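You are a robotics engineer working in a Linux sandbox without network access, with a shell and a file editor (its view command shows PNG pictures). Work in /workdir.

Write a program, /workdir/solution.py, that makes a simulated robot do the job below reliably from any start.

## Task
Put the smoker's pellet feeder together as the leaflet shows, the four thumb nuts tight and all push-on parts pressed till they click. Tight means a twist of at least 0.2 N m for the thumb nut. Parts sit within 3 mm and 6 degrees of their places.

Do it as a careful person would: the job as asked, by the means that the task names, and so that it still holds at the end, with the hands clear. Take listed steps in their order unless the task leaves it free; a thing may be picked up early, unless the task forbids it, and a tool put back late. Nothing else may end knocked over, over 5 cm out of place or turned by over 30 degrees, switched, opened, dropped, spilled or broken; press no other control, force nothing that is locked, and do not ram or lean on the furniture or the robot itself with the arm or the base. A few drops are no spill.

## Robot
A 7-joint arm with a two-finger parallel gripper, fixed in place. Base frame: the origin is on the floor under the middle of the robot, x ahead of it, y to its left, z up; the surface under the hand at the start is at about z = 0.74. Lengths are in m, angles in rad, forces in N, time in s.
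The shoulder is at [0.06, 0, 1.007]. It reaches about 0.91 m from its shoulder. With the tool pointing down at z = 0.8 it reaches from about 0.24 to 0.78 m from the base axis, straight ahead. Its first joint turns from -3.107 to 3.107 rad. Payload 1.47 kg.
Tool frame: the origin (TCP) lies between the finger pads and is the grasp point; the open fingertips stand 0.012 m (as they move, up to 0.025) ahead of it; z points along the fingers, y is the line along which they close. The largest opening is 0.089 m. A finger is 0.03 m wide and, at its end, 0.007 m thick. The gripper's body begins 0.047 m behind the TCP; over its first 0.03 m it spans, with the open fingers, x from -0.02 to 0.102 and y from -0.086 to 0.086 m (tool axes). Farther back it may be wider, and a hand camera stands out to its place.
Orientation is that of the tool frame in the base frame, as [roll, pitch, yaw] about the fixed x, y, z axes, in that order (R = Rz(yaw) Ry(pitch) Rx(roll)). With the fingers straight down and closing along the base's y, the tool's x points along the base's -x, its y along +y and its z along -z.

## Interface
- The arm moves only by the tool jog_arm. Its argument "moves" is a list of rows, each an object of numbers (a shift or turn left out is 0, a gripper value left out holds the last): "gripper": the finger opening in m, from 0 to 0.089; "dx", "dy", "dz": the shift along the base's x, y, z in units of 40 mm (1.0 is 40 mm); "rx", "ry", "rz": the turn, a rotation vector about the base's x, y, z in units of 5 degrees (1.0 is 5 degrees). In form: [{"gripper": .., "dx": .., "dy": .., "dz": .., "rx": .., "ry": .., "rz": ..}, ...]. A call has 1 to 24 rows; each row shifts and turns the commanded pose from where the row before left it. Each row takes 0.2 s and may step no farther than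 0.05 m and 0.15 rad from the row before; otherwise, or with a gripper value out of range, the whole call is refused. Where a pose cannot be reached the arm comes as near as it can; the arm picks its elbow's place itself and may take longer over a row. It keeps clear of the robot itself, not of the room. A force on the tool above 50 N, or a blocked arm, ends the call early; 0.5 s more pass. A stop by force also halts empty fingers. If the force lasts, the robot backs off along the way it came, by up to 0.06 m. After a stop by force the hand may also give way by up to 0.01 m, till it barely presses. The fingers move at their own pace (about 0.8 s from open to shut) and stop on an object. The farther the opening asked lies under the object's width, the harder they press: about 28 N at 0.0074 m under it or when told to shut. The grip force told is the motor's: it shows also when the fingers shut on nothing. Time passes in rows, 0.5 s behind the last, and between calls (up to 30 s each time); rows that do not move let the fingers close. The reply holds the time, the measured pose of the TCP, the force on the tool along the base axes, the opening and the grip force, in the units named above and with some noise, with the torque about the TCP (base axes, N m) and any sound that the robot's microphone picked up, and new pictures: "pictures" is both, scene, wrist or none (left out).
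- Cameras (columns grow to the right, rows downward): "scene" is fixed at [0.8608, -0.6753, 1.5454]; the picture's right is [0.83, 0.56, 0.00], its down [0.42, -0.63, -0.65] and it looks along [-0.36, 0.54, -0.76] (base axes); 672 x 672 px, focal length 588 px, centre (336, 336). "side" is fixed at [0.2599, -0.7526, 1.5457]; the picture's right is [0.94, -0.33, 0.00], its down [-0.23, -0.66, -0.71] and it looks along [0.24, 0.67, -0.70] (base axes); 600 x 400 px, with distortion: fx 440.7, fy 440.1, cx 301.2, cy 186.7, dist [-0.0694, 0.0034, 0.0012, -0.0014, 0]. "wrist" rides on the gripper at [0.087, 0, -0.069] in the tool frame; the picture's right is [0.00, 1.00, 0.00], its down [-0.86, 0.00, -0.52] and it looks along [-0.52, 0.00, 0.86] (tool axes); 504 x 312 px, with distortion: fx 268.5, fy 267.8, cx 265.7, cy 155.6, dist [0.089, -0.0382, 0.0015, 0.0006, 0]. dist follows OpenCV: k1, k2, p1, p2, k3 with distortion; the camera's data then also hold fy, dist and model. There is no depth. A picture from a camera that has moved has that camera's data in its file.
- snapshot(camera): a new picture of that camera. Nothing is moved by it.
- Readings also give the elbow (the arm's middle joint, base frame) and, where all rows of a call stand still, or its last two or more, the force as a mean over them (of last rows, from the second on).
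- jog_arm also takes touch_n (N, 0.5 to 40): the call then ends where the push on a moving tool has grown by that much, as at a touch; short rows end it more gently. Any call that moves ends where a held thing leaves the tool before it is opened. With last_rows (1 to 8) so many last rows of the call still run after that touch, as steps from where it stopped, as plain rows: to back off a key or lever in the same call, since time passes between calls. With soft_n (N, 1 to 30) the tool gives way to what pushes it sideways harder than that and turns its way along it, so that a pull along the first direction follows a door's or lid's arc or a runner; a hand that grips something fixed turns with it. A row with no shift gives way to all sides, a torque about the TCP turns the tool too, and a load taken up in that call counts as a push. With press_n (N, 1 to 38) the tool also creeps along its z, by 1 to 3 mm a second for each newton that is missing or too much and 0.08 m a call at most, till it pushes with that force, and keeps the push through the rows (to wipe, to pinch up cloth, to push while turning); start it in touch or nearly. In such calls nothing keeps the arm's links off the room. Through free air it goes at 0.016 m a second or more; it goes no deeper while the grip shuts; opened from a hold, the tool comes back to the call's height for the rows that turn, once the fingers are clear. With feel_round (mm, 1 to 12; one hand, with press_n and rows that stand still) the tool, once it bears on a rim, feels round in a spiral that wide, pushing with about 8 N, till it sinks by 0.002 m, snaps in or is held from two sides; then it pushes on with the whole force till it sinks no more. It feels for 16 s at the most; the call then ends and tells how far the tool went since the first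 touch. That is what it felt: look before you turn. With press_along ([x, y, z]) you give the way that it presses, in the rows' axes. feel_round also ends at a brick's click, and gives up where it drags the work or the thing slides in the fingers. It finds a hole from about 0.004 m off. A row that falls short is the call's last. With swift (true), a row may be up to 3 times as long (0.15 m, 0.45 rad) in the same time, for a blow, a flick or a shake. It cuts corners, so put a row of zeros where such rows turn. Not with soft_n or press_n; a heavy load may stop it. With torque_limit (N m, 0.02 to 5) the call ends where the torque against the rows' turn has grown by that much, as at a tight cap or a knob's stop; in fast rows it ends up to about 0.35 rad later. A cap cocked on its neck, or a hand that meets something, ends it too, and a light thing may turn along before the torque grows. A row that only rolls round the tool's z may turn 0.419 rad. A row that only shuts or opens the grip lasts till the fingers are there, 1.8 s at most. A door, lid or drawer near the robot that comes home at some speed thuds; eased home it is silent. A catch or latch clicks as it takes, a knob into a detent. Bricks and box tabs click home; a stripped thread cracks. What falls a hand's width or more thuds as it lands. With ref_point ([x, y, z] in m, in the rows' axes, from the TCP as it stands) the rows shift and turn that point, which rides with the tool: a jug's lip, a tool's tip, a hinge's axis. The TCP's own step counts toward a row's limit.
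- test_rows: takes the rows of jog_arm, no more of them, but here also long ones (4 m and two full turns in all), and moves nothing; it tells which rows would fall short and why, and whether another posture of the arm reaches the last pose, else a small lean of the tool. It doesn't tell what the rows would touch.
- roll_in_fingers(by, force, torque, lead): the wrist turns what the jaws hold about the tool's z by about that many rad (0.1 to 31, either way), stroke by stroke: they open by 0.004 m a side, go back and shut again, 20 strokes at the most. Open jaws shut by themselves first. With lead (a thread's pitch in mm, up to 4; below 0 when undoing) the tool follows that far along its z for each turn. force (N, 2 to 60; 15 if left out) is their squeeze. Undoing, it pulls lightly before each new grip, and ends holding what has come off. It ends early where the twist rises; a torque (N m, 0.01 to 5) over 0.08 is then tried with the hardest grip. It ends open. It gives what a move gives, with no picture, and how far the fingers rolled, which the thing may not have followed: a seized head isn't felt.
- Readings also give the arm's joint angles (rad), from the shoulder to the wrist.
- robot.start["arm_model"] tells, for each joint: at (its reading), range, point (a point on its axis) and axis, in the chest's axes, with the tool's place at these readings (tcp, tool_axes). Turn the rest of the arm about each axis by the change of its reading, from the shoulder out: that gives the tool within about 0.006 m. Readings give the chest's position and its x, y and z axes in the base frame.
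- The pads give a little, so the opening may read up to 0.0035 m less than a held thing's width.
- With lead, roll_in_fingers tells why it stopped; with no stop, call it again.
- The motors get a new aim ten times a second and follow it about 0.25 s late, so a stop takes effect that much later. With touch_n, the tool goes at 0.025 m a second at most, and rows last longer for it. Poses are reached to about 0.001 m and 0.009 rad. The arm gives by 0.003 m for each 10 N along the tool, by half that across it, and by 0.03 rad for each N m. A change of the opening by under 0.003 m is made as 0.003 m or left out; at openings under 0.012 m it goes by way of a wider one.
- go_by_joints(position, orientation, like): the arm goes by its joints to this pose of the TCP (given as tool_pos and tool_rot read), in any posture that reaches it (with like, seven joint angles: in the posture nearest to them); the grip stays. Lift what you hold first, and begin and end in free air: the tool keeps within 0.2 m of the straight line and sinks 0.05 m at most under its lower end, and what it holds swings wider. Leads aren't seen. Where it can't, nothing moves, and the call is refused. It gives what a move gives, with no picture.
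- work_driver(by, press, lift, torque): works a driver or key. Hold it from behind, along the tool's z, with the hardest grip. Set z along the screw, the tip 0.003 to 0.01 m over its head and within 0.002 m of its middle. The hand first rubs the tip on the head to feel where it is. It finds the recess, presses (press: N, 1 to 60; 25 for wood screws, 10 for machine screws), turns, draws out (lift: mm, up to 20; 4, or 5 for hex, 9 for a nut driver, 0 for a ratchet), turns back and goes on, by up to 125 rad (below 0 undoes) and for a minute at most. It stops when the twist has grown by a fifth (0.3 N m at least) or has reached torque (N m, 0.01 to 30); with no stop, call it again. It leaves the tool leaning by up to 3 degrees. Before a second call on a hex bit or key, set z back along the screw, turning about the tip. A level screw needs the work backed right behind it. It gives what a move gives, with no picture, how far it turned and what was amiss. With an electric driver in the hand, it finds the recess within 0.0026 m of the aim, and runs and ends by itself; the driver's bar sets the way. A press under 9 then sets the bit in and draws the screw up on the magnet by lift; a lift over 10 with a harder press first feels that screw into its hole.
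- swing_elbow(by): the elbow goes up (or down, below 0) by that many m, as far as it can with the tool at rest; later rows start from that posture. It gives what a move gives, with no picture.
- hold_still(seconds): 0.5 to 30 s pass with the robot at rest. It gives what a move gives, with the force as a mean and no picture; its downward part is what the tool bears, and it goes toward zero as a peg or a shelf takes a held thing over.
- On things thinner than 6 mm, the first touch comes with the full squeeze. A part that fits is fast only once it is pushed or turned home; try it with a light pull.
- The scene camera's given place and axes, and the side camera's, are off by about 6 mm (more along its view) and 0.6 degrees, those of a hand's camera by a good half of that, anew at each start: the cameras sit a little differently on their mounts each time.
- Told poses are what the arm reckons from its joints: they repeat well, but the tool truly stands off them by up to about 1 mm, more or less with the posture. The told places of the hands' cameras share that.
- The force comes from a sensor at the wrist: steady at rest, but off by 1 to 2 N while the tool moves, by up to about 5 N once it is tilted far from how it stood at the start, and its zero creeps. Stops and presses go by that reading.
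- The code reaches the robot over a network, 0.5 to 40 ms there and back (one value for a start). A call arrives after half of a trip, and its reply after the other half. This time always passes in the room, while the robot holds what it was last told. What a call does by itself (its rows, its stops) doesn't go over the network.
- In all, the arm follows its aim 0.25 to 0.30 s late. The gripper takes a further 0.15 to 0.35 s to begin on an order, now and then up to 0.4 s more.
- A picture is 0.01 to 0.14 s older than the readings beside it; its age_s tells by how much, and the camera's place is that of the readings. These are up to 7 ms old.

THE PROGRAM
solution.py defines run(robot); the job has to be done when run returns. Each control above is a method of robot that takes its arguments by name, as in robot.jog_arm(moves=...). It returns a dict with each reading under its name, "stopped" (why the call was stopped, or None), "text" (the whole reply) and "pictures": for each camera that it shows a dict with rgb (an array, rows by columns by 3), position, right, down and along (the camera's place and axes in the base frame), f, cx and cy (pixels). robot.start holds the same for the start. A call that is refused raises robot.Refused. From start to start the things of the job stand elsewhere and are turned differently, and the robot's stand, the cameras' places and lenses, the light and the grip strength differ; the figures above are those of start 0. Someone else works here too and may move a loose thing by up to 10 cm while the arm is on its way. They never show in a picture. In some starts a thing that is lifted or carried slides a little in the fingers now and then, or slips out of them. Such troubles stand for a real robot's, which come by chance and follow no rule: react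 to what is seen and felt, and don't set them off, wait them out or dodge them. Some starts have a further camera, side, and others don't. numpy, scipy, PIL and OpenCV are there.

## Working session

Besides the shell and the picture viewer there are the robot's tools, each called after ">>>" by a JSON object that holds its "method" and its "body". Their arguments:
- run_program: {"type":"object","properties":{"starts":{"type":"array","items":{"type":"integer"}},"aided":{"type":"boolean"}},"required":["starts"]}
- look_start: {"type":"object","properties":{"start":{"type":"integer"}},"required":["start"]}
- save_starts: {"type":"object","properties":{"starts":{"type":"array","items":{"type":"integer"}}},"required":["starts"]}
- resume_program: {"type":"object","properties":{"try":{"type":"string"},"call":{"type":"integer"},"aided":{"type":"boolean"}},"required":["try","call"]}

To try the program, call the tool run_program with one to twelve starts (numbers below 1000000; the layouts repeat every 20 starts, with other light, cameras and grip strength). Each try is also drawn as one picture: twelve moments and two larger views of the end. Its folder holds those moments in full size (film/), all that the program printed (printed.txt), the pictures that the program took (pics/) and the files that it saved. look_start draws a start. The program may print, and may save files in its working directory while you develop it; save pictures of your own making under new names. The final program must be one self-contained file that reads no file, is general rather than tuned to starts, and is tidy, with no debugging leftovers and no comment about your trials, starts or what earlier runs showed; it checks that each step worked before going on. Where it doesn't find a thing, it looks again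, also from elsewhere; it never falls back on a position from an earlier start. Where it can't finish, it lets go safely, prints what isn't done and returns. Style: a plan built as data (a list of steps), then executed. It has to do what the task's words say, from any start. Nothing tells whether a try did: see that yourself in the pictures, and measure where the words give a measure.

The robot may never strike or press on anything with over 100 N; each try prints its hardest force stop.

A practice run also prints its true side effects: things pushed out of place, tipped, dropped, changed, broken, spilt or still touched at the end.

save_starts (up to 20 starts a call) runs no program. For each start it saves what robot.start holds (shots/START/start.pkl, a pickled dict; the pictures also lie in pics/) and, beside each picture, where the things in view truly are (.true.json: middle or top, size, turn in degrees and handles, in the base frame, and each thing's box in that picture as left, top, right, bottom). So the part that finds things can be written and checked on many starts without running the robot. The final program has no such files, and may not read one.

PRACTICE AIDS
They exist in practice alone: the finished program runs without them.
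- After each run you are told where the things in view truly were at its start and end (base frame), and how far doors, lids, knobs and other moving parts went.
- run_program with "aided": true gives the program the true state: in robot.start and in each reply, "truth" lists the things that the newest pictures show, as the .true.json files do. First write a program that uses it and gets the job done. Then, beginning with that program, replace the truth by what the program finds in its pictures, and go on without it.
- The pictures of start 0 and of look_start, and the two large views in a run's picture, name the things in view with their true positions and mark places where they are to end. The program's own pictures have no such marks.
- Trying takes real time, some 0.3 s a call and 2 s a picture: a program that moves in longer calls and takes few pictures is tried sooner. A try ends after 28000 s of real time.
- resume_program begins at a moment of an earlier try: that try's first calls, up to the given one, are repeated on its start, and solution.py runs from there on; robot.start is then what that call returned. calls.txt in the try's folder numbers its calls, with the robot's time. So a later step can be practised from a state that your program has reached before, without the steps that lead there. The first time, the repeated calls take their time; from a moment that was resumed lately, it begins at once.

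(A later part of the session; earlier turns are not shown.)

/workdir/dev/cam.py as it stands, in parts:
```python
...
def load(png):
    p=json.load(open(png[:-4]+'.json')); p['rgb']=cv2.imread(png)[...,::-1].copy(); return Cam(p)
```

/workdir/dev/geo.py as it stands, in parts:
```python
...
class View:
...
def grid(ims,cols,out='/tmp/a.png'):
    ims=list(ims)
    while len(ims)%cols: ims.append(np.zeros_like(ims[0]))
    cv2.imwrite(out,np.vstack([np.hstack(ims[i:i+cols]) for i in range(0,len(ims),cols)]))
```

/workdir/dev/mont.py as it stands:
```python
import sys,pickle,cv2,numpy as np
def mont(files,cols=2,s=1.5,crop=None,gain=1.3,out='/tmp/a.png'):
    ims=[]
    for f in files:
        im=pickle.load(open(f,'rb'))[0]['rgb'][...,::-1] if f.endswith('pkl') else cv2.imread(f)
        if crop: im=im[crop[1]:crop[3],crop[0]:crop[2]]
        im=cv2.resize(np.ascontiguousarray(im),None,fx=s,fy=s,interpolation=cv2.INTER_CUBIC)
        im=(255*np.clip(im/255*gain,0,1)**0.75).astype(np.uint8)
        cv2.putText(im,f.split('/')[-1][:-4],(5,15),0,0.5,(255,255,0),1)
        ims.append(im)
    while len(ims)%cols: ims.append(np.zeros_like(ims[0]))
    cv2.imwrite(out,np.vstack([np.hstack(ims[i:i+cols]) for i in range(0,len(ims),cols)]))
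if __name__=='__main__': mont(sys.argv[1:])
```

>>> {"method": "run_program", "body": {"starts": [0,1,2,3,4,5,6,7,8,9,10,11], "aided": true}}

```text
start 0: the program ran to its end; ended at 37 s after 23 calls; force stops 0; side effects: none; picture: runs/014_start0/film.png
truly, at the start (base frame, m): fire pot middle [0.485, 0.23, 0.761], turned -118.0 degrees; burn grate middle [0.488, 0.314, 0.769], turned -87.0 degrees; auger middle [0.707, 0.037, 0.769], turned -105.0 degrees; trough cover middle [0.716, 0.232, 0.759], turned -97.0 degrees; feed throat middle [0.568, 0.418, 0.766], turned -64.0 degrees; finger guard middle [0.589, 0.28, 0.757], turned -79.0 degrees; gear motor middle [0.7, -0.241, 0.803], turned -94.0 degrees; igniter middle [0.559, -0.394, 0.779], turned -94.0 degrees; bearing cap middle [0.717, -0.141, 0.749], turned -103.0 degrees; coupling clip middle [0.374, -0.221, 0.75], turned -127.0 degrees; cooling fan middle [0.541, -0.253, 0.75], turned -89.0 degrees; fan cowl middle [0.75, -0.387, 0.756], turned -104.0 degrees; thumb nut middle [0.436, -0.355, 0.771], turned -94.0 degrees; thumb nut middle [0.432, -0.415, 0.771], turned -94.0 degrees; thumb nut middle [0.496, -0.359, 0.771], turned -94.0 degrees; thumb nut middle [0.492, -0.419, 0.771], turned -94.0 degrees
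truly, at the end (base frame, m): fire pot middle [0.485, 0.23, 0.761], turned -118.0 degrees; burn grate middle [0.488, 0.314, 0.769], turned -87.0 degrees; auger middle [0.707, 0.037, 0.769], turned -105.0 degrees; trough cover middle [0.716, 0.232, 0.759], turned -97.0 degrees; feed throat middle [0.568, 0.418, 0.766], turned -64.0 degrees; finger guard middle [0.589, 0.28, 0.757], turned -79.0 degrees; gear motor middle [0.7, -0.241, 0.803], turned -94.0 degrees; igniter middle [0.559, -0.394, 0.779], turned -94.0 degrees; bearing cap middle [0.717, -0.141, 0.749], turned -103.0 degrees; coupling clip middle [0.374, -0.221, 0.75], turned -127.0 degrees; cooling fan middle [0.541, -0.253, 0.75], turned -89.0 degrees; fan cowl middle [0.75, -0.387, 0.756], turned -104.0 degrees; thumb nut middle [0.436, -0.355, 0.771], turned -94.0 degrees; thumb nut middle [0.432, -0.415, 0.771], turned -94.0 degrees; thumb nut middle [0.496, -0.359, 0.771], turned -94.0 degrees; thumb nut middle [0.492, -0.419, 0.771], turned -94.0 degrees
cpus 2
wall 46.89048910140991 1798313457.0311296

start 1: the program ran to its end; ended at 37 s after 24 calls; force stops 0; side effects: none; picture: runs/014_start1/film.png
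truly, at the start (base frame, m): fire pot middle [0.547, 0.231, 0.761], turned -86.0 degrees; burn grate middle [0.447, 0.268, 0.769], turned -97.0 degrees; auger middle [0.719, -0.012, 0.769], turned -90.0 degrees; trough cover middle [0.705, 0.271, 0.759], turned -96.0 degrees; feed throat middle [0.811, 0.36, 0.766], turned -79.0 degrees; finger guard middle [0.583, 0.343, 0.757], turned -101.0 degrees; gear motor middle [0.7, -0.237, 0.803], turned -87.0 degrees; igniter middle [0.62, -0.359, 0.779], turned -89.0 degrees; bearing cap middle [0.712, -0.165, 0.749], turned -92.0 degrees; coupling clip middle [0.452, -0.197, 0.75], turned -78.0 degrees; cooling fan middle [0.439, -0.128, 0.75], turned -51.0 degrees; fan cowl middle [0.831, -0.308, 0.756], turned -57.0 degrees; thumb nut middle [0.495, -0.332, 0.771], turned -89.0 degrees; thumb nut middle [0.496, -0.392, 0.771], turned -89.0 degrees; thumb nut middle [0.555, -0.33, 0.771], turned -89.0 degrees; thumb nut middle [0.556, -0.39, 0.771], turned -89.0 degrees
truly, at the end (base frame, m): fire pot middle [0.547, 0.231, 0.761], turned -86.0 degrees; burn grate middle [0.447, 0.268, 0.769], turned -97.0 degrees; auger middle [0.719, -0.012, 0.769], turned -90.0 degrees; trough cover middle [0.705, 0.271, 0.759], turned -96.0 degrees; feed throat middle [0.811, 0.36, 0.766], turned -79.0 degrees; finger guard middle [0.583, 0.343, 0.757], turned -101.0 degrees; gear motor middle [0.7, -0.237, 0.803], turned -87.0 degrees; igniter middle [0.62, -0.359, 0.779], turned -89.0 degrees; bearing cap middle [0.712, -0.165, 0.749], turned -92.0 degrees; coupling clip middle [0.452, -0.197, 0.75], turned -78.0 degrees; cooling fan middle [0.439, -0.128, 0.75], turned -51.0 degrees; fan cowl middle [0.831, -0.308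, 0.756], turned -57.0 degrees; thumb nut middle [0.495, -0.332, 0.771], turned -89.0 degrees; thumb nut middle [0.496, -0.392, 0.771], turned -89.0 degrees; thumb nut middle [0.555, -0.33, 0.771], turned -89.0 degrees; thumb nut middle [0.556, -0.39, 0.771], turned -89.0 degrees
cpus 2
wall 40.63709211349487 1798313425.774403

start 2: the program ran to its end; ended at 37 s after 23 calls; force stops 0; side effects: none; picture: runs/014_start2/film.png
truly, at the start (base frame, m): fire pot middle [0.492, 0.224, 0.761], turned -81.0 degrees; burn grate middle [0.459, 0.333, 0.769], turned -66.0 degrees; auger middle [0.738, -0.001, 0.769], turned -88.0 degrees; trough cover middle [0.704, 0.253, 0.759], turned -93.0 degrees; feed throat middle [0.679, 0.434, 0.766], turned -102.0 degrees; finger guard middle [0.602, 0.291, 0.757], turned -85.0 degrees; gear motor middle [0.697, -0.253, 0.803], turned -88.0 degrees; igniter middle [0.513, -0.411, 0.779], turned -118.0 degrees; bearing cap middle [0.688, -0.126, 0.749], turned -91.0 degrees; coupling clip middle [0.404, -0.14, 0.75], turned -106.0 degrees; cooling fan middle [0.508, -0.218, 0.75], turned -75.0 degrees; fan cowl middle [0.843, -0.315, 0.756], turned -92.0 degrees; thumb nut middle [0.417, -0.325, 0.771], turned -118.0 degrees; thumb nut middle [0.388, -0.378, 0.771], turned -118.0 degrees; thumb nut middle [0.47, -0.354, 0.771], turned -118.0 degrees; thumb nut middle [0.441, -0.407, 0.771], turned -118.0 degrees
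truly, at the end (base frame, m): fire pot middle [0.492, 0.224, 0.761], turned -81.0 degrees; burn grate middle [0.459, 0.333, 0.769], turned -66.0 degrees; auger middle [0.738, -0.001, 0.769], turned -88.0 degrees; trough cover middle [0.704, 0.253, 0.759], turned -93.0 degrees; feed throat middle [0.679, 0.434, 0.766], turned -102.0 degrees; finger guard middle [0.602, 0.291, 0.757], turned -85.0 degrees; gear motor middle [0.697, -0.253, 0.803], turned -88.0 degrees; igniter middle [0.513, -0.411, 0.779], turned -118.0 degrees; bearing cap middle [0.688, -0.126, 0.749], turned -91.0 degrees; coupling clip middle [0.404, -0.14, 0.75], turned -106.0 degrees; cooling fan middle [0.508, -0.218, 0.75], turned -75.0 degrees; fan cowl middle [0.843, -0.315, 0.756], turned -92.0 degrees; thumb nut middle [0.417, -0.325, 0.771], turned -118.0 degrees; thumb nut middle [0.388, -0.378, 0.771], turned -118.0 degrees; thumb nut middle [0.47, -0.354, 0.771], turned -118.0 degrees; thumb nut middle [0.441, -0.407, 0.771], turned -118.0 degrees
cpus 2
wall 47.77479529380798 1798313456.875727

start 3: the program ran to its end; ended at 37 s after 24 calls; force stops 0; side effects: none; picture: runs/014_start3/film.png
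truly, at the start (base frame, m): fire pot middle [0.509, 0.258, 0.761], turned -61.0 degrees; burn grate middle [0.444, 0.373, 0.769], turned -84.0 degrees; auger middle [0.684, -0.02, 0.769], turned -91.0 degrees; trough cover middle [0.717, 0.167, 0.759], turned -82.0 degrees; feed throat middle [0.778, 0.375, 0.766], turned -78.0 degrees; finger guard middle [0.604, 0.226, 0.757], turned -62.0 degrees; gear motor middle [0.709, -0.248, 0.803], turned -91.0 degrees; igniter middle [0.6, -0.424, 0.779], turned -107.0 degrees; bearing cap middle [0.748, -0.047, 0.749], turned -81.0 degrees; coupling clip middle [0.447, -0.15, 0.75], turned -93.0 degrees; cooling fan middle [0.529, -0.242, 0.75], turned -101.0 degrees; fan cowl middle [0.845, -0.266, 0.756], turned -105.0 degrees; thumb nut middle [0.489, -0.359, 0.771], turned -107.0 degrees; thumb nut middle [0.472, -0.417, 0.771], turned -107.0 degrees; thumb nut middle [0.546, -0.376, 0.771], turned -107.0 degrees; thumb nut middle [0.529, -0.434, 0.771], turned -107.0 degrees
truly, at the end (base frame, m): fire pot middle [0.509, 0.258, 0.761], turned -61.0 degrees; burn grate middle [0.444, 0.373, 0.769], turned -84.0 degrees; auger middle [0.684, -0.02, 0.769], turned -91.0 degrees; trough cover middle [0.717, 0.167, 0.759], turned -82.0 degrees; feed throat middle [0.778, 0.375, 0.766], turned -78.0 degrees; finger guard middle [0.604, 0.226, 0.757], turned -62.0 degrees; gear motor middle [0.709, -0.248, 0.803], turned -91.0 degrees; igniter middle [0.6, -0.424, 0.779], turned -107.0 degrees; bearing cap middle [0.748, -0.047, 0.749], turned -81.0 degrees; coupling clip middle [0.447, -0.15, 0.75], turned -93.0 degrees; cooling fan middle [0.529, -0.242, 0.75], turned -101.0 degrees; fan cowl middle [0.845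, -0.266, 0.756], turned -105.0 degrees; thumb nut middle [0.489, -0.359, 0.771], turned -107.0 degrees; thumb nut middle [0.472, -0.417, 0.771], turned -107.0 degrees; thumb nut middle [0.546, -0.376, 0.771], turned -107.0 degrees; thumb nut middle [0.529, -0.434, 0.771], turned -107.0 degrees
cpus 2
wall 43.30312538146973 1798313478.5927455

start 4: the program ran to its end; ended at 36 s after 23 calls; force stops 0; side effects: none; picture: runs/014_start4/film.png
truly, at the start (base frame, m): fire pot middle [0.497, 0.262, 0.761], turned -130.0 degrees; burn grate middle [0.432, 0.372, 0.769], turned -115.0 degrees; auger middle [0.758, 0.05, 0.769], turned -88.0 degrees; trough cover middle [0.778, 0.263, 0.759], turned -98.0 degrees; feed throat middle [0.594, 0.42, 0.766], turned -68.0 degrees; finger guard middle [0.63, 0.323, 0.757], turned -105.0 degrees; gear motor middle [0.682, -0.238, 0.803], turned -82.0 degrees; igniter middle [0.613, -0.383, 0.779], turned -88.0 degrees; bearing cap middle [0.716, -0.108, 0.749], turned -88.0 degrees; coupling clip middle [0.402, -0.2, 0.75], turned -59.0 degrees; cooling fan middle [0.555, -0.252, 0.75], turned -113.0 degrees; fan cowl middle [0.721, -0.387, 0.756], turned -118.0 degrees; thumb nut middle [0.487, -0.357, 0.771], turned -88.0 degrees; thumb nut middle [0.489, -0.417, 0.771], turned -88.0 degrees; thumb nut middle [0.547, -0.355, 0.771], turned -88.0 degrees; thumb nut middle [0.549, -0.415, 0.771], turned -88.0 degrees
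truly, at the end (base frame, m): fire pot middle [0.497, 0.262, 0.761], turned -130.0 degrees; burn grate middle [0.432, 0.372, 0.769], turned -115.0 degrees; auger middle [0.758, 0.05, 0.769], turned -88.0 degrees; trough cover middle [0.778, 0.263, 0.759], turned -98.0 degrees; finger guard middle [0.63, 0.323, 0.757], turned -105.0 degrees; gear motor middle [0.682, -0.238, 0.803], turned -82.0 degrees; igniter middle [0.613, -0.383, 0.779], turned -88.0 degrees; bearing cap middle [0.716, -0.108, 0.749], turned -88.0 degrees; coupling clip middle [0.402, -0.2, 0.75], turned -59.0 degrees; cooling fan middle [0.555, -0.252, 0.75], turned -113.0 degrees; fan cowl middle [0.721, -0.387, 0.756], turned -118.0 degrees; thumb nut middle [0.487, -0.357, 0.771], turned -88.0 degrees; thumb nut middle [0.489, -0.417, 0.771], turned -88.0 degrees; thumb nut middle [0.547, -0.355, 0.771], turned -88.0 degrees; thumb nut middle [0.549, -0.415, 0.771], turned -88.0 degrees; feeder housing middle [0.57, 0.0, 0.783], turned -90.0 degrees
cpus 2
wall 43.749069929122925 1798313429.6408021

start 5: the program ran to its end; ended at 36 s after 23 calls; force stops 0; side effects: none; picture: runs/014_start5/film.png
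truly, at the start (base frame, m): fire pot middle [0.413, 0.147, 0.761], turned -68.0 degrees; burn grate middle [0.446, 0.255, 0.769], turned -113.0 degrees; auger middle [0.705, 0.06, 0.769], turned -85.0 degrees; trough cover middle [0.731, 0.271, 0.759], turned -99.0 degrees; feed throat middle [0.6, 0.408, 0.766], turned -107.0 degrees; finger guard middle [0.574, 0.227, 0.757], turned -83.0 degrees; gear motor middle [0.698, -0.255, 0.803], turned -88.0 degrees; igniter middle [0.569, -0.393, 0.779], turned -89.0 degrees; bearing cap middle [0.74, -0.089, 0.749], turned -58.0 degrees; coupling clip middle [0.454, -0.245, 0.75], turned -54.0 degrees; cooling fan middle [0.583, -0.256, 0.75], turned -100.0 degrees; fan cowl middle [0.704, -0.385, 0.756], turned -71.0 degrees; thumb nut middle [0.443, -0.364, 0.771], turned -89.0 degrees; thumb nut middle [0.444, -0.424, 0.771], turned -89.0 degrees; thumb nut middle [0.503, -0.364, 0.771], turned -89.0 degrees; thumb nut middle [0.504, -0.424, 0.771], turned -89.0 degrees
truly, at the end (base frame, m): fire pot middle [0.413, 0.147, 0.761], turned -68.0 degrees; burn grate middle [0.446, 0.255, 0.769], turned -113.0 degrees; auger middle [0.705, 0.06, 0.769], turned -85.0 degrees; trough cover middle [0.731, 0.271, 0.759], turned -99.0 degrees; feed throat middle [0.6, 0.408, 0.766], turned -107.0 degrees; finger guard middle [0.574, 0.227, 0.757], turned -83.0 degrees; gear motor middle [0.698, -0.255, 0.803], turned -88.0 degrees; igniter middle [0.569, -0.393, 0.779], turned -89.0 degrees; bearing cap middle [0.74, -0.089, 0.749], turned -58.0 degrees; coupling clip middle [0.454, -0.245, 0.75], turned -54.0 degrees; cooling fan middle [0.583, -0.256, 0.75], turned -100.0 degrees; fan cowl middle [0.704, -0.385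, 0.756], turned -71.0 degrees; thumb nut middle [0.443, -0.364, 0.771], turned -89.0 degrees; thumb nut middle [0.444, -0.424, 0.771], turned -89.0 degrees; thumb nut middle [0.503, -0.364, 0.771], turned -89.0 degrees; thumb nut middle [0.504, -0.424, 0.771], turned -89.0 degrees
cpus 2
SHORT [597.   -0.  909.2] [-2.2  2.1  2. ] None []
wall 43.49794244766235 1798313477.1374547

start 6: the program ran to its end; ended at 37 s after 23 calls; force stops 0; side effects: none; picture: runs/014_start6/film.png
truly, at the start (base frame, m): fire pot middle [0.438, 0.215, 0.761], turned -72.0 degrees; burn grate middle [0.525, 0.377, 0.769], turned -78.0 degrees; auger middle [0.713, -0.001, 0.769], turned -95.0 degrees; trough cover middle [0.701, 0.248, 0.759], turned -92.0 degrees; feed throat middle [0.615, 0.395, 0.766], turned -117.0 degrees; finger guard middle [0.535, 0.227, 0.757], turned -124.0 degrees; gear motor middle [0.675, -0.242, 0.803], turned -92.0 degrees; igniter middle [0.611, -0.395, 0.779], turned -76.0 degrees; bearing cap middle [0.698, -0.14, 0.749], turned -66.0 degrees; coupling clip middle [0.429, -0.131, 0.75], turned -94.0 degrees; cooling fan middle [0.497, -0.275, 0.75], turned -107.0 degrees; fan cowl middle [0.745, -0.352, 0.756], turned -116.0 degrees; thumb nut middle [0.482, -0.396, 0.771], turned -76.0 degrees; thumb nut middle [0.497, -0.454, 0.771], turned -76.0 degrees; thumb nut middle [0.541, -0.381, 0.771], turned -76.0 degrees; thumb nut middle [0.555, -0.44, 0.771], turned -76.0 degrees
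truly, at the end (base frame, m): fire pot middle [0.438, 0.215, 0.761], turned -72.0 degrees; burn grate middle [0.525, 0.377, 0.769], turned -78.0 degrees; auger middle [0.713, -0.001, 0.769], turned -95.0 degrees; trough cover middle [0.701, 0.248, 0.759], turned -92.0 degrees; feed throat middle [0.615, 0.395, 0.766], turned -117.0 degrees; finger guard middle [0.535, 0.227, 0.757], turned -124.0 degrees; gear motor middle [0.675, -0.242, 0.803], turned -92.0 degrees; igniter middle [0.611, -0.395, 0.779], turned -76.0 degrees; bearing cap middle [0.698, -0.14, 0.749], turned -66.0 degrees; coupling clip middle [0.429, -0.131, 0.75], turned -94.0 degrees; cooling fan middle [0.497, -0.275, 0.75], turned -107.0 degrees; fan cowl middle [0.745, -0.352, 0.756], turned -116.0 degrees; thumb nut middle [0.482, -0.396, 0.771], turned -76.0 degrees; thumb nut middle [0.497, -0.454, 0.771], turned -76.0 degrees; thumb nut middle [0.541, -0.381, 0.771], turned -76.0 degrees; thumb nut middle [0.555, -0.44, 0.771], turned -76.0 degrees
cpus 2
wall 45.212076902389526 1798313431.0421028

start 7: the program ran to its end; ended at 36 s after 23 calls; force stops 0; side effects: none; picture: runs/014_start7/film.png
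truly, at the start (base frame, m): fire pot middle [0.564, 0.226, 0.761], turned -120.0 degrees; burn grate middle [0.439, 0.295, 0.769], turned -121.0 degrees; auger middle [0.715, 0.067, 0.769], turned -110.0 degrees; trough cover middle [0.698, 0.254, 0.759], turned -80.0 degrees; feed throat middle [0.599, 0.448, 0.766], turned -105.0 degrees; finger guard middle [0.582, 0.36, 0.757], turned -72.0 degrees; gear motor middle [0.706, -0.241, 0.803], turned -81.0 degrees; igniter middle [0.53, -0.439, 0.779], turned -120.0 degrees; bearing cap middle [0.742, -0.153, 0.749], turned -110.0 degrees; coupling clip middle [0.506, -0.218, 0.75], turned -113.0 degrees; cooling fan middle [0.438, -0.22, 0.75], turned -110.0 degrees; fan cowl middle [0.707, -0.384, 0.756], turned -78.0 degrees; thumb nut middle [0.437, -0.351, 0.771], turned -120.0 degrees; thumb nut middle [0.407, -0.403, 0.771], turned -120.0 degrees; thumb nut middle [0.489, -0.381, 0.771], turned -120.0 degrees; thumb nut middle [0.459, -0.433, 0.771], turned -120.0 degrees
truly, at the end (base frame, m): fire pot middle [0.564, 0.226, 0.761], turned -120.0 degrees; burn grate middle [0.439, 0.295, 0.769], turned -121.0 degrees; auger middle [0.715, 0.067, 0.769], turned -110.0 degrees; trough cover middle [0.698, 0.254, 0.759], turned -80.0 degrees; feed throat middle [0.599, 0.448, 0.766], turned -105.0 degrees; finger guard middle [0.582, 0.36, 0.757], turned -72.0 degrees; gear motor middle [0.706, -0.241, 0.803], turned -81.0 degrees; igniter middle [0.53, -0.439, 0.779], turned -120.0 degrees; bearing cap middle [0.742, -0.153, 0.749], turned -110.0 degrees; coupling clip middle [0.506, -0.218, 0.75], turned -113.0 degrees; cooling fan middle [0.438, -0.22, 0.75], turned -110.0 degrees; fan cowl middle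 [0.707, -0.384, 0.756], turned -78.0 degrees; thumb nut middle [0.437, -0.351, 0.771], turned -120.0 degrees; thumb nut middle [0.407, -0.403, 0.771], turned -120.0 degrees; thumb nut middle [0.489, -0.381, 0.771], turned -120.0 degrees; thumb nut middle [0.459, -0.433, 0.771], turned -120.0 degrees
cpus 2
wall 46.89954948425293 1798313452.6096103

start 8: the program ran to its end; ended at 37 s after 23 calls; force stops 0; side effects: none; picture: runs/014_start8/film.png
truly, at the start (base frame, m): fire pot middle [0.462, 0.258, 0.761], turned -58.0 degrees; burn grate middle [0.464, 0.367, 0.769], turned -108.0 degrees; auger middle [0.686, 0.047, 0.769], turned -90.0 degrees; trough cover middle [0.73, 0.219, 0.759], turned -89.0 degrees; feed throat middle [0.733, 0.366, 0.766], turned -103.0 degrees; finger guard middle [0.563, 0.316, 0.757], turned -83.0 degrees; gear motor middle [0.702, -0.249, 0.803], turned -84.0 degrees; igniter middle [0.627, -0.434, 0.779], turned -109.0 degrees; bearing cap middle [0.69, -0.145, 0.749], turned -88.0 degrees; coupling clip middle [0.439, -0.267, 0.75], turned -75.0 degrees; cooling fan middle [0.44, -0.125, 0.75], turned -120.0 degrees; fan cowl middle [0.83, -0.349, 0.756], turned -120.0 degrees; thumb nut middle [0.518, -0.366, 0.771], turned -109.0 degrees; thumb nut middle [0.499, -0.423, 0.771], turned -109.0 degrees; thumb nut middle [0.575, -0.385, 0.771], turned -109.0 degrees; thumb nut middle [0.556, -0.442, 0.771], turned -109.0 degrees
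truly, at the end (base frame, m): fire pot middle [0.462, 0.258, 0.761], turned -58.0 degrees; burn grate middle [0.464, 0.367, 0.769], turned -108.0 degrees; auger middle [0.686, 0.047, 0.769], turned -90.0 degrees; trough cover middle [0.73, 0.219, 0.759], turned -89.0 degrees; feed throat middle [0.733, 0.366, 0.766], turned -103.0 degrees; finger guard middle [0.563, 0.316, 0.757], turned -83.0 degrees; gear motor middle [0.702, -0.249, 0.803], turned -84.0 degrees; igniter middle [0.627, -0.434, 0.779], turned -109.0 degrees; bearing cap middle [0.69, -0.145, 0.749], turned -88.0 degrees; coupling clip middle [0.439, -0.267, 0.75], turned -75.0 degrees; cooling fan middle [0.44, -0.125, 0.75], turned -120.0 degrees; fan cowl middle [0.83, -0.349, 0.756], turned -120.0 degrees; thumb nut middle [0.518, -0.366, 0.771], turned -109.0 degrees; thumb nut middle [0.499, -0.423, 0.771], turned -109.0 degrees; thumb nut middle [0.575, -0.385, 0.771], turned -109.0 degrees; thumb nut middle [0.556, -0.442, 0.771], turned -109.0 degrees
cpus 2
wall 44.731640577316284 1798313482.876835

start 9: the program ran to its end; ended at 36 s after 23 calls; force stops 0; side effects: none; picture: runs/014_start9/film.png
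truly, at the start (base frame, m): fire pot middle [0.392, 0.137, 0.761], turned -113.0 degrees; burn grate middle [0.52, 0.377, 0.769], turned -97.0 degrees; auger middle [0.72, 0.055, 0.769], turned -110.0 degrees; trough cover middle [0.698, 0.278, 0.759], turned -94.0 degrees; feed throat middle [0.614, 0.394, 0.766], turned -105.0 degrees; finger guard middle [0.549, 0.243, 0.757], turned -127.0 degrees; gear motor middle [0.693, -0.23, 0.803], turned -93.0 degrees; igniter middle [0.567, -0.363, 0.779], turned -79.0 degrees; bearing cap middle [0.72, -0.14, 0.749], turned -74.0 degrees; coupling clip middle [0.38, -0.207, 0.75], turned -61.0 degrees; cooling fan middle [0.452, -0.181, 0.75], turned -71.0 degrees; fan cowl middle [0.705, -0.418, 0.756], turned -111.0 degrees; thumb nut middle [0.439, -0.359, 0.771], turned -79.0 degrees; thumb nut middle [0.45, -0.417, 0.771], turned -79.0 degrees; thumb nut middle [0.497, -0.347, 0.771], turned -79.0 degrees; thumb nut middle [0.509, -0.406, 0.771], turned -79.0 degrees
truly, at the end (base frame, m): fire pot middle [0.392, 0.137, 0.761], turned -113.0 degrees; burn grate middle [0.52, 0.377, 0.769], turned -97.0 degrees; auger middle [0.72, 0.055, 0.769], turned -110.0 degrees; trough cover middle [0.698, 0.278, 0.759], turned -94.0 degrees; feed throat middle [0.614, 0.394, 0.766], turned -105.0 degrees; finger guard middle [0.549, 0.243, 0.757], turned -127.0 degrees; gear motor middle [0.693, -0.23, 0.803], turned -93.0 degrees; igniter middle [0.567, -0.363, 0.779], turned -79.0 degrees; bearing cap middle [0.72, -0.14, 0.749], turned -74.0 degrees; coupling clip middle [0.38, -0.207, 0.75], turned -61.0 degrees; cooling fan middle [0.452, -0.181, 0.75], turned -71.0 degrees; fan cowl middle [0.705, -0.418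, 0.756], turned -111.0 degrees; thumb nut middle [0.439, -0.359, 0.771], turned -79.0 degrees; thumb nut middle [0.45, -0.417, 0.771], turned -79.0 degrees; thumb nut middle [0.497, -0.347, 0.771], turned -79.0 degrees; thumb nut middle [0.509, -0.406, 0.771], turned -79.0 degrees
cpus 2
wall 42.94621729850769 1798313480.3526964

start 10: the program ran to its end; ended at 36 s after 23 calls; force stops 0; side effects: none; picture: runs/014_start10/film.png
truly, at the start (base frame, m): fire pot middle [0.469, 0.242, 0.761], turned -117.0 degrees; burn grate middle [0.403, 0.326, 0.769], turned -84.0 degrees; auger middle [0.698, 0.004, 0.769], turned -97.0 degrees; trough cover middle [0.697, 0.262, 0.759], turned -95.0 degrees; feed throat middle [0.641, 0.4, 0.766], turned -112.0 degrees; finger guard middle [0.583, 0.306, 0.757], turned -93.0 degrees; gear motor middle [0.693, -0.243, 0.803], turned -85.0 degrees; igniter middle [0.634, -0.376, 0.779], turned -65.0 degrees; bearing cap middle [0.727, -0.171, 0.749], turned -82.0 degrees; coupling clip middle [0.41, -0.138, 0.75], turned -79.0 degrees; cooling fan middle [0.523, -0.222, 0.75], turned -60.0 degrees; fan cowl middle [0.743, -0.336, 0.756], turned -80.0 degrees; thumb nut middle [0.508, -0.402, 0.771], turned -65.0 degrees; thumb nut middle [0.533, -0.456, 0.771], turned -65.0 degrees; thumb nut middle [0.562, -0.376, 0.771], turned -65.0 degrees; thumb nut middle [0.588, -0.43, 0.771], turned -65.0 degrees
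truly, at the end (base frame, m): fire pot middle [0.469, 0.242, 0.761], turned -117.0 degrees; burn grate middle [0.403, 0.326, 0.769], turned -84.0 degrees; auger middle [0.698, 0.004, 0.769], turned -97.0 degrees; trough cover middle [0.697, 0.262, 0.759], turned -95.0 degrees; feed throat middle [0.641, 0.4, 0.766], turned -112.0 degrees; finger guard middle [0.583, 0.306, 0.757], turned -93.0 degrees; gear motor middle [0.693, -0.243, 0.803], turned -85.0 degrees; igniter middle [0.634, -0.376, 0.779], turned -65.0 degrees; bearing cap middle [0.727, -0.171, 0.749], turned -82.0 degrees; coupling clip middle [0.41, -0.138, 0.75], turned -79.0 degrees; cooling fan middle [0.523, -0.222, 0.75], turned -60.0 degrees; fan cowl middle [0.743, -0.336, 0.756], turned -80.0 degrees; thumb nut middle [0.508, -0.402, 0.771], turned -65.0 degrees; thumb nut middle [0.533, -0.456, 0.771], turned -65.0 degrees; thumb nut middle [0.562, -0.376, 0.771], turned -65.0 degrees; thumb nut middle [0.588, -0.43, 0.771], turned -65.0 degrees
cpus 2
wall 42.957210302352905 1798313451.453142

start 11: the program ran to its end; ended at 36 s after 23 calls; force stops 0; side effects: none; picture: runs/014_start11/film.png
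truly, at the start (base frame, m): fire pot middle [0.435, 0.114, 0.761], turned -120.0 degrees; burn grate middle [0.549, 0.391, 0.769], turned -114.0 degrees; auger middle [0.709, 0.076, 0.769], turned -81.0 degrees; trough cover middle [0.708, 0.282, 0.759], turned -88.0 degrees; feed throat middle [0.737, 0.4, 0.766], turned -97.0 degrees; finger guard middle [0.489, 0.262, 0.757], turned -71.0 degrees; gear motor middle [0.719, -0.24, 0.803], turned -86.0 degrees; igniter middle [0.62, -0.393, 0.779], turned -80.0 degrees; bearing cap middle [0.713, -0.128, 0.749], turned -60.0 degrees; coupling clip middle [0.464, -0.147, 0.75], turned -105.0 degrees; cooling fan middle [0.575, -0.264, 0.75], turned -68.0 degrees; fan cowl middle [0.854, -0.276, 0.756], turned -57.0 degrees; thumb nut middle [0.492, -0.386, 0.771], turned -80.0 degrees; thumb nut middle [0.502, -0.445, 0.771], turned -80.0 degrees; thumb nut middle [0.551, -0.375, 0.771], turned -80.0 degrees; thumb nut middle [0.561, -0.434, 0.771], turned -80.0 degrees
truly, at the end (base frame, m): fire pot middle [0.435, 0.114, 0.761], turned -120.0 degrees; burn grate middle [0.549, 0.391, 0.769], turned -114.0 degrees; auger middle [0.709, 0.076, 0.769], turned -81.0 degrees; trough cover middle [0.708, 0.282, 0.759], turned -88.0 degrees; feed throat middle [0.737, 0.4, 0.766], turned -97.0 degrees; finger guard middle [0.489, 0.262, 0.757], turned -71.0 degrees; gear motor middle [0.719, -0.24, 0.803], turned -86.0 degrees; igniter middle [0.62, -0.393, 0.779], turned -80.0 degrees; bearing cap middle [0.713, -0.128, 0.749], turned -60.0 degrees; coupling clip middle [0.464, -0.147, 0.75], turned -105.0 degrees; cooling fan middle [0.575, -0.264, 0.75], turned -68.0 degrees; fan cowl middle [0.854, -0.276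, 0.756], turned -57.0 degrees; thumb nut middle [0.492, -0.386, 0.771], turned -80.0 degrees; thumb nut middle [0.502, -0.445, 0.771], turned -80.0 degrees; thumb nut middle [0.551, -0.375, 0.771], turned -80.0 degrees; thumb nut middle [0.561, -0.434, 0.771], turned -80.0 degrees
cpus 2
wall 45.41032409667969 1798313431.547026
```

```bash
cd /workdir; tail -n 3 runs/0{14,15,16,17,18,19,20,21,22,23,24,25}_*/printed.txt | grep -v "^$"
```

```text
==> runs/014_start0/printed.txt <==
cpus 2
wall 46.89048910140991 1798313457.0311296
==> runs/014_start1/printed.txt <==
cpus 2
wall 40.63709211349487 1798313425.774403
==> runs/014_start10/printed.txt <==
cpus 2
wall 42.957210302352905 1798313451.453142
==> runs/014_start11/printed.txt <==
cpus 2
wall 45.41032409667969 1798313431.547026
==> runs/014_start2/printed.txt <==
cpus 2
wall 47.77479529380798 1798313456.875727
==> runs/014_start3/printed.txt <==
cpus 2
wall 43.30312538146973 1798313478.5927455
==> runs/014_start4/printed.txt <==
cpus 2
wall 43.749069929122925 1798313429.6408021
==> runs/014_start5/printed.txt <==
cpus 2
SHORT [597.   -0.  909.2] [-2.2  2.1  2. ] None []
wall 43.49794244766235 1798313477.1374547
==> runs/014_start6/printed.txt <==
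cpus 2
wall 45.212076902389526 1798313431.0421028
==> runs/014_start7/printed.txt <==
cpus 2
wall 46.89954948425293 1798313452.6096103
==> runs/014_start8/printed.txt <==
cpus 2
wall 44.731640577316284 1798313482.876835
==> runs/014_start9/printed.txt <==
cpus 2
wall 42.94621729850769 1798313480.3526964tail: cannot open 'runs/015_*/printed.txt' for reading: No such file or directory
tail: cannot open 'runs/016_*/printed.txt' for reading: No such file or directory
tail: cannot open 'runs/017_*/printed.txt' for reading: No such file or directory
tail: cannot open 'runs/018_*/printed.txt' for reading: No such file or directory
tail: cannot open 'runs/019_*/printed.txt' for reading: No such file or directory
tail: cannot open 'runs/020_*/printed.txt' for reading: No such file or directory
tail: cannot open 'runs/021_*/printed.txt' for reading: No such file or directory
tail: cannot open 'runs/022_*/printed.txt' for reading: No such file or directory
tail: cannot open 'runs/023_*/printed.txt' for reading: No such file or directory
tail: cannot open 'runs/024_*/printed.txt' for reading: No such file or directory
tail: cannot open 'runs/025_*/printed.txt' for reading: No such file or directory
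```

```bash
cd /workdir/dev; python3 - <<'E'
from mont import *
mont([f'../runs/014_start{s}/{k}.pkl' for s in (3,) for k in ('s0','s1','s2','s3','s4','s5','b0','b1','b2','b3','b4')]+['../runs/014_start6/s2.pkl'],3,1.0,gain=1.0)
E
```

```text
(no output)
```

View /tmp/a.png

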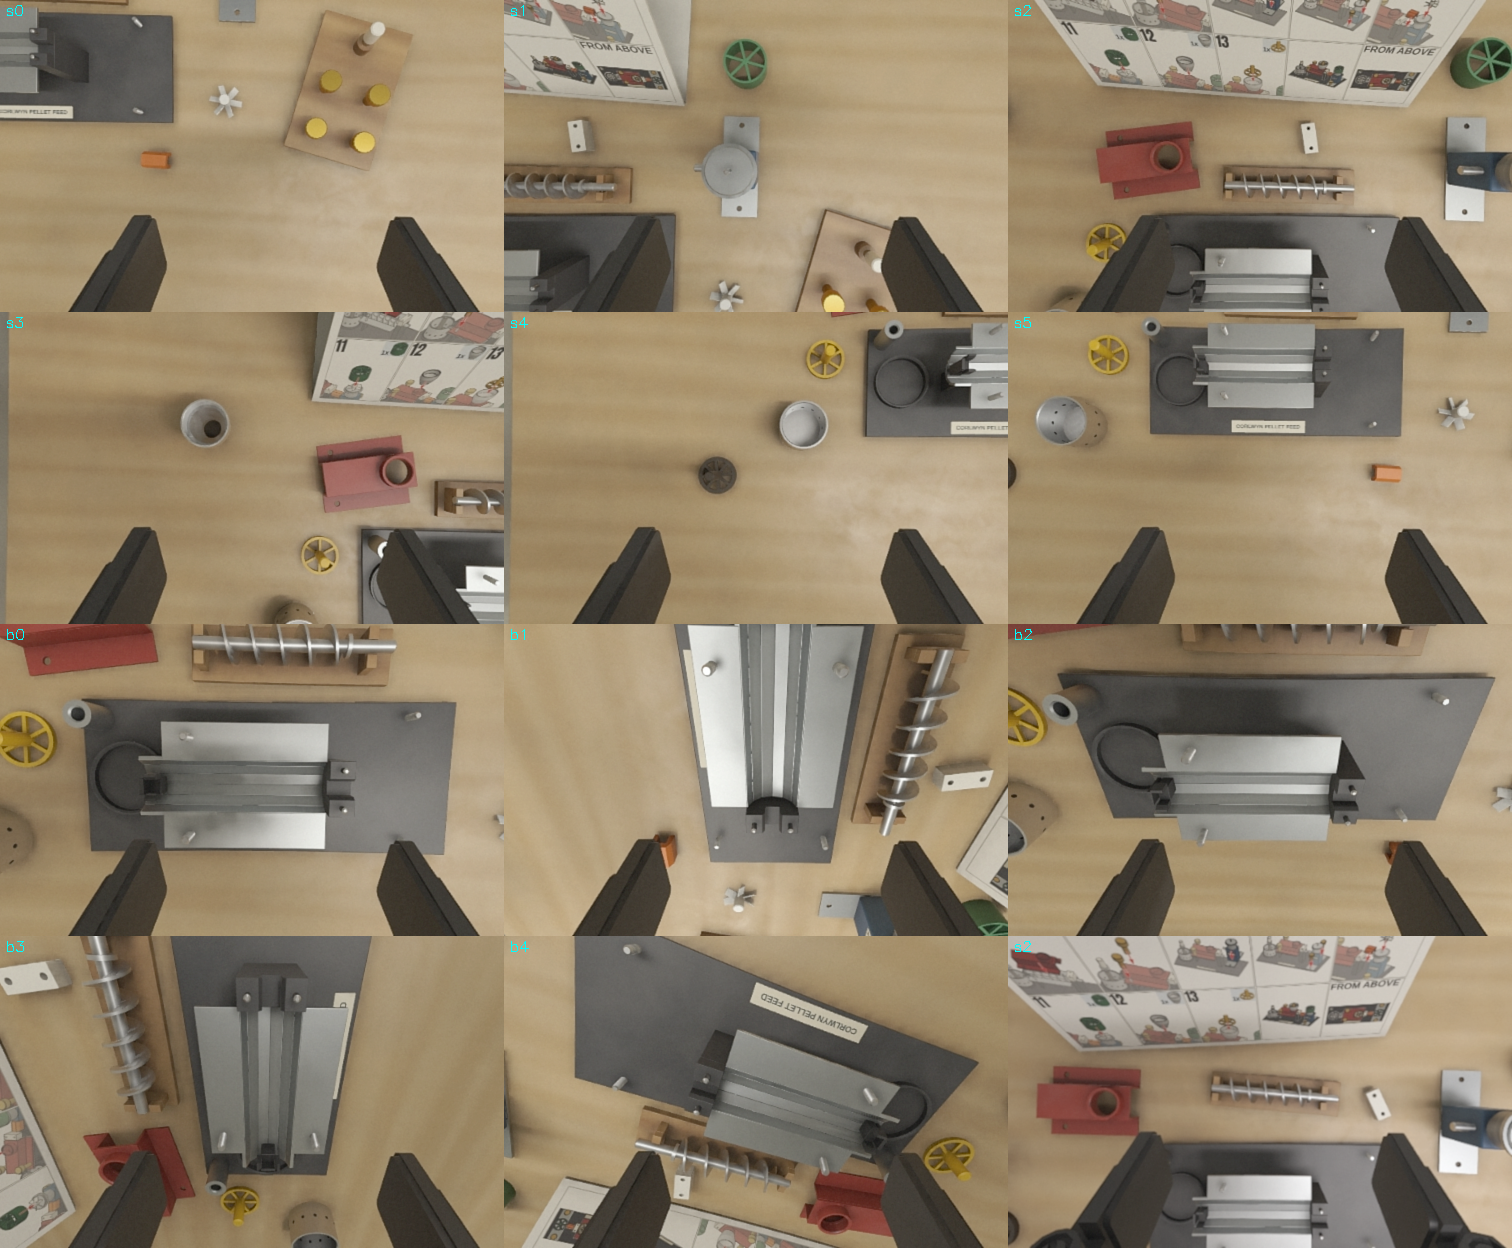

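```bash
cd /workdir/dev; python3 - <<'E'
from geo import *
for s in range(20):
    st=pickle.load(open(f'../shots/{s}/start.pkl','rb')); p=st['pictures']['wrist']; v=View(p)
    T=np.eye(4); T[:3,:3]=Rot.from_euler('xyz',st['tool_rot']).as_matrix(); T[:3,3]=st['tool_pos']
    C=np.linalg.inv(T)@v.told
    print(s,p['rgb'].shape,round(p['f'],1),p.get('fy'),p['cx'],p['cy'],p.get('dist'),p.get('model'),(C[:3,3]*1e3).round(1),C[:3,2].round(3),C[:3,0].round(3))
ims=[pickle.load(open(f'../runs/014_start{s}/s2.pkl','rb'))[0]['rgb'][...,::-1] for s in range(12)]
grid(ims,3)
E
```

```text
0 (312, 504, 3) 268.5 267.8 265.7 155.6 [ 0.089  -0.0382  0.0015  0.0006  0.    ] radial [ 86.7   0.7 -69.4] [-0.518 -0.001  0.855] [-0.002  1.    -0.   ]
1 (312, 504, 3) 268.5 267.8 265.7 155.6 [ 0.089  -0.0382  0.0015  0.0006  0.    ] radial [ 87.3  -0.  -69.3] [-0.517 -0.     0.856] [-0.  1.  0.]
2 (312, 504, 3) 268.5 267.8 265.7 155.6 [ 0.089  -0.0382  0.0015  0.0006  0.    ] radial [ 87.6  -0.2 -69.5] [-0.517  0.001  0.856] [-0.001  1.    -0.002]
3 (312, 504, 3) 268.5 267.8 265.7 155.6 [ 0.089  -0.0382  0.0015  0.0006  0.    ] radial [ 86.4   0.9 -69.3] [-0.518  0.001  0.855] [ 0.002  1.    -0.   ]
4 (312, 504, 3) 268.5 267.8 265.7 155.6 [ 0.089  -0.0382  0.0015  0.0006  0.    ] radial [ 86.4  -0.8 -69.2] [-0.517 -0.001  0.856] [-0.001  1.    -0.   ]
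5 (312, 504, 3) 268.5 267.8 265.7 155.6 [ 0.089  -0.0382  0.0015  0.0006  0.    ] radial [ 87.6   0.3 -69.3] [-0.516 -0.     0.857] [-0.  1.  0.]
6 (312, 504, 3) 268.5 267.8 265.7 155.6 [ 0.089  -0.0382  0.0015  0.0006  0.    ] radial [ 86.9   0.9 -69.4] [-0.519  0.001  0.855] [ 0.001  1.    -0.001]
7 (312, 504, 3) 268.5 267.8 265.7 155.6 [ 0.089  -0.0382  0.0015  0.0006  0.    ] radial [ 85.8  -0.2 -69.6] [-0.516  0.001  0.857] [0.002 1.    0.   ]
8 (312, 504, 3) 268.5 267.8 265.7 155.6 [ 0.089  -0.0382  0.0015  0.0006  0.    ] radial [ 85.8   0.3 -69.3] [-0.518  0.001  0.855] [ 0.     1.    -0.001]
9 (312, 504, 3) 268.5 267.8 265.7 155.6 [ 0.089  -0.0382  0.0015  0.0006  0.    ] radial [ 87.2  -0.2 -69.5] [-0.516  0.     0.856] [-0.001  1.    -0.001]
10 (312, 504, 3) 268.5 267.8 265.7 155.6 [ 0.089  -0.0382  0.0015  0.0006  0.    ] radial [ 85.5  -0.4 -69.4] [-0.517  0.003  0.856] [ 0.001  1.    -0.003]
11 (312, 504, 3) 268.5 267.8 265.7 155.6 [ 0.089  -0.0382  0.0015  0.0006  0.    ] radial [ 87.3  -0.6 -69.6] [-0.517  0.001  0.856] [-0.001  1.    -0.001]
12 (312, 504, 3) 268.5 267.8 265.7 155.6 [ 0.089  -0.0382  0.0015  0.0006  0.    ] radial [ 86.3  -0.7 -69.1] [-0.518  0.     0.855] [-0.001  1.    -0.001]
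13 (312, 504, 3) 268.5 267.8 265.7 155.6 [ 0.089  -0.0382  0.0015  0.0006  0.    ] radial [ 87.3  -0.2 -69.4] [-0.515 -0.001  0.857] [0.    1.    0.001]
14 (312, 504, 3) 268.5 267.8 265.7 155.6 [ 0.089  -0.0382  0.0015  0.0006  0.    ] radial [ 87.    0.8 -69.5] [-0.517  0.002  0.856] [ 0.     1.    -0.002]
15 (312, 504, 3) 268.5 267.8 265.7 155.6 [ 0.089  -0.0382  0.0015  0.0006  0.    ] radial [ 87.   -0.7 -69.6] [-0.515  0.001  0.857] [ 0.     1.    -0.001]
16 (312, 504, 3) 268.5 267.8 265.7 155.6 [ 0.089  -0.0382  0.0015  0.0006  0.    ] radial [ 87.4  -0.5 -69.4] [-0.517 -0.     0.856] [-0.001  1.    -0.   ]
17 (312, 504, 3) 268.5 267.8 265.7 155.6 [ 0.089  -0.0382  0.0015  0.0006  0.    ] radial [ 87.3  -0.2 -69.3] [-0.518 -0.     0.855] [0. 1. 0.]
18 (312, 504, 3) 268.5 267.8 265.7 155.6 [ 0.089  -0.0382  0.0015  0.0006  0.    ] radial [ 85.5  -0.2 -68.9] [-0.517  0.     0.856] [0.001 1.    0.001]
19 (312, 504, 3) 268.5 267.8 265.7 155.6 [ 0.089  -0.0382  0.0015  0.0006  0.    ] radial [ 87.5   0.6 -69.3] [-0.517  0.001  0.856] [ 0.002  1.    -0.001]
```

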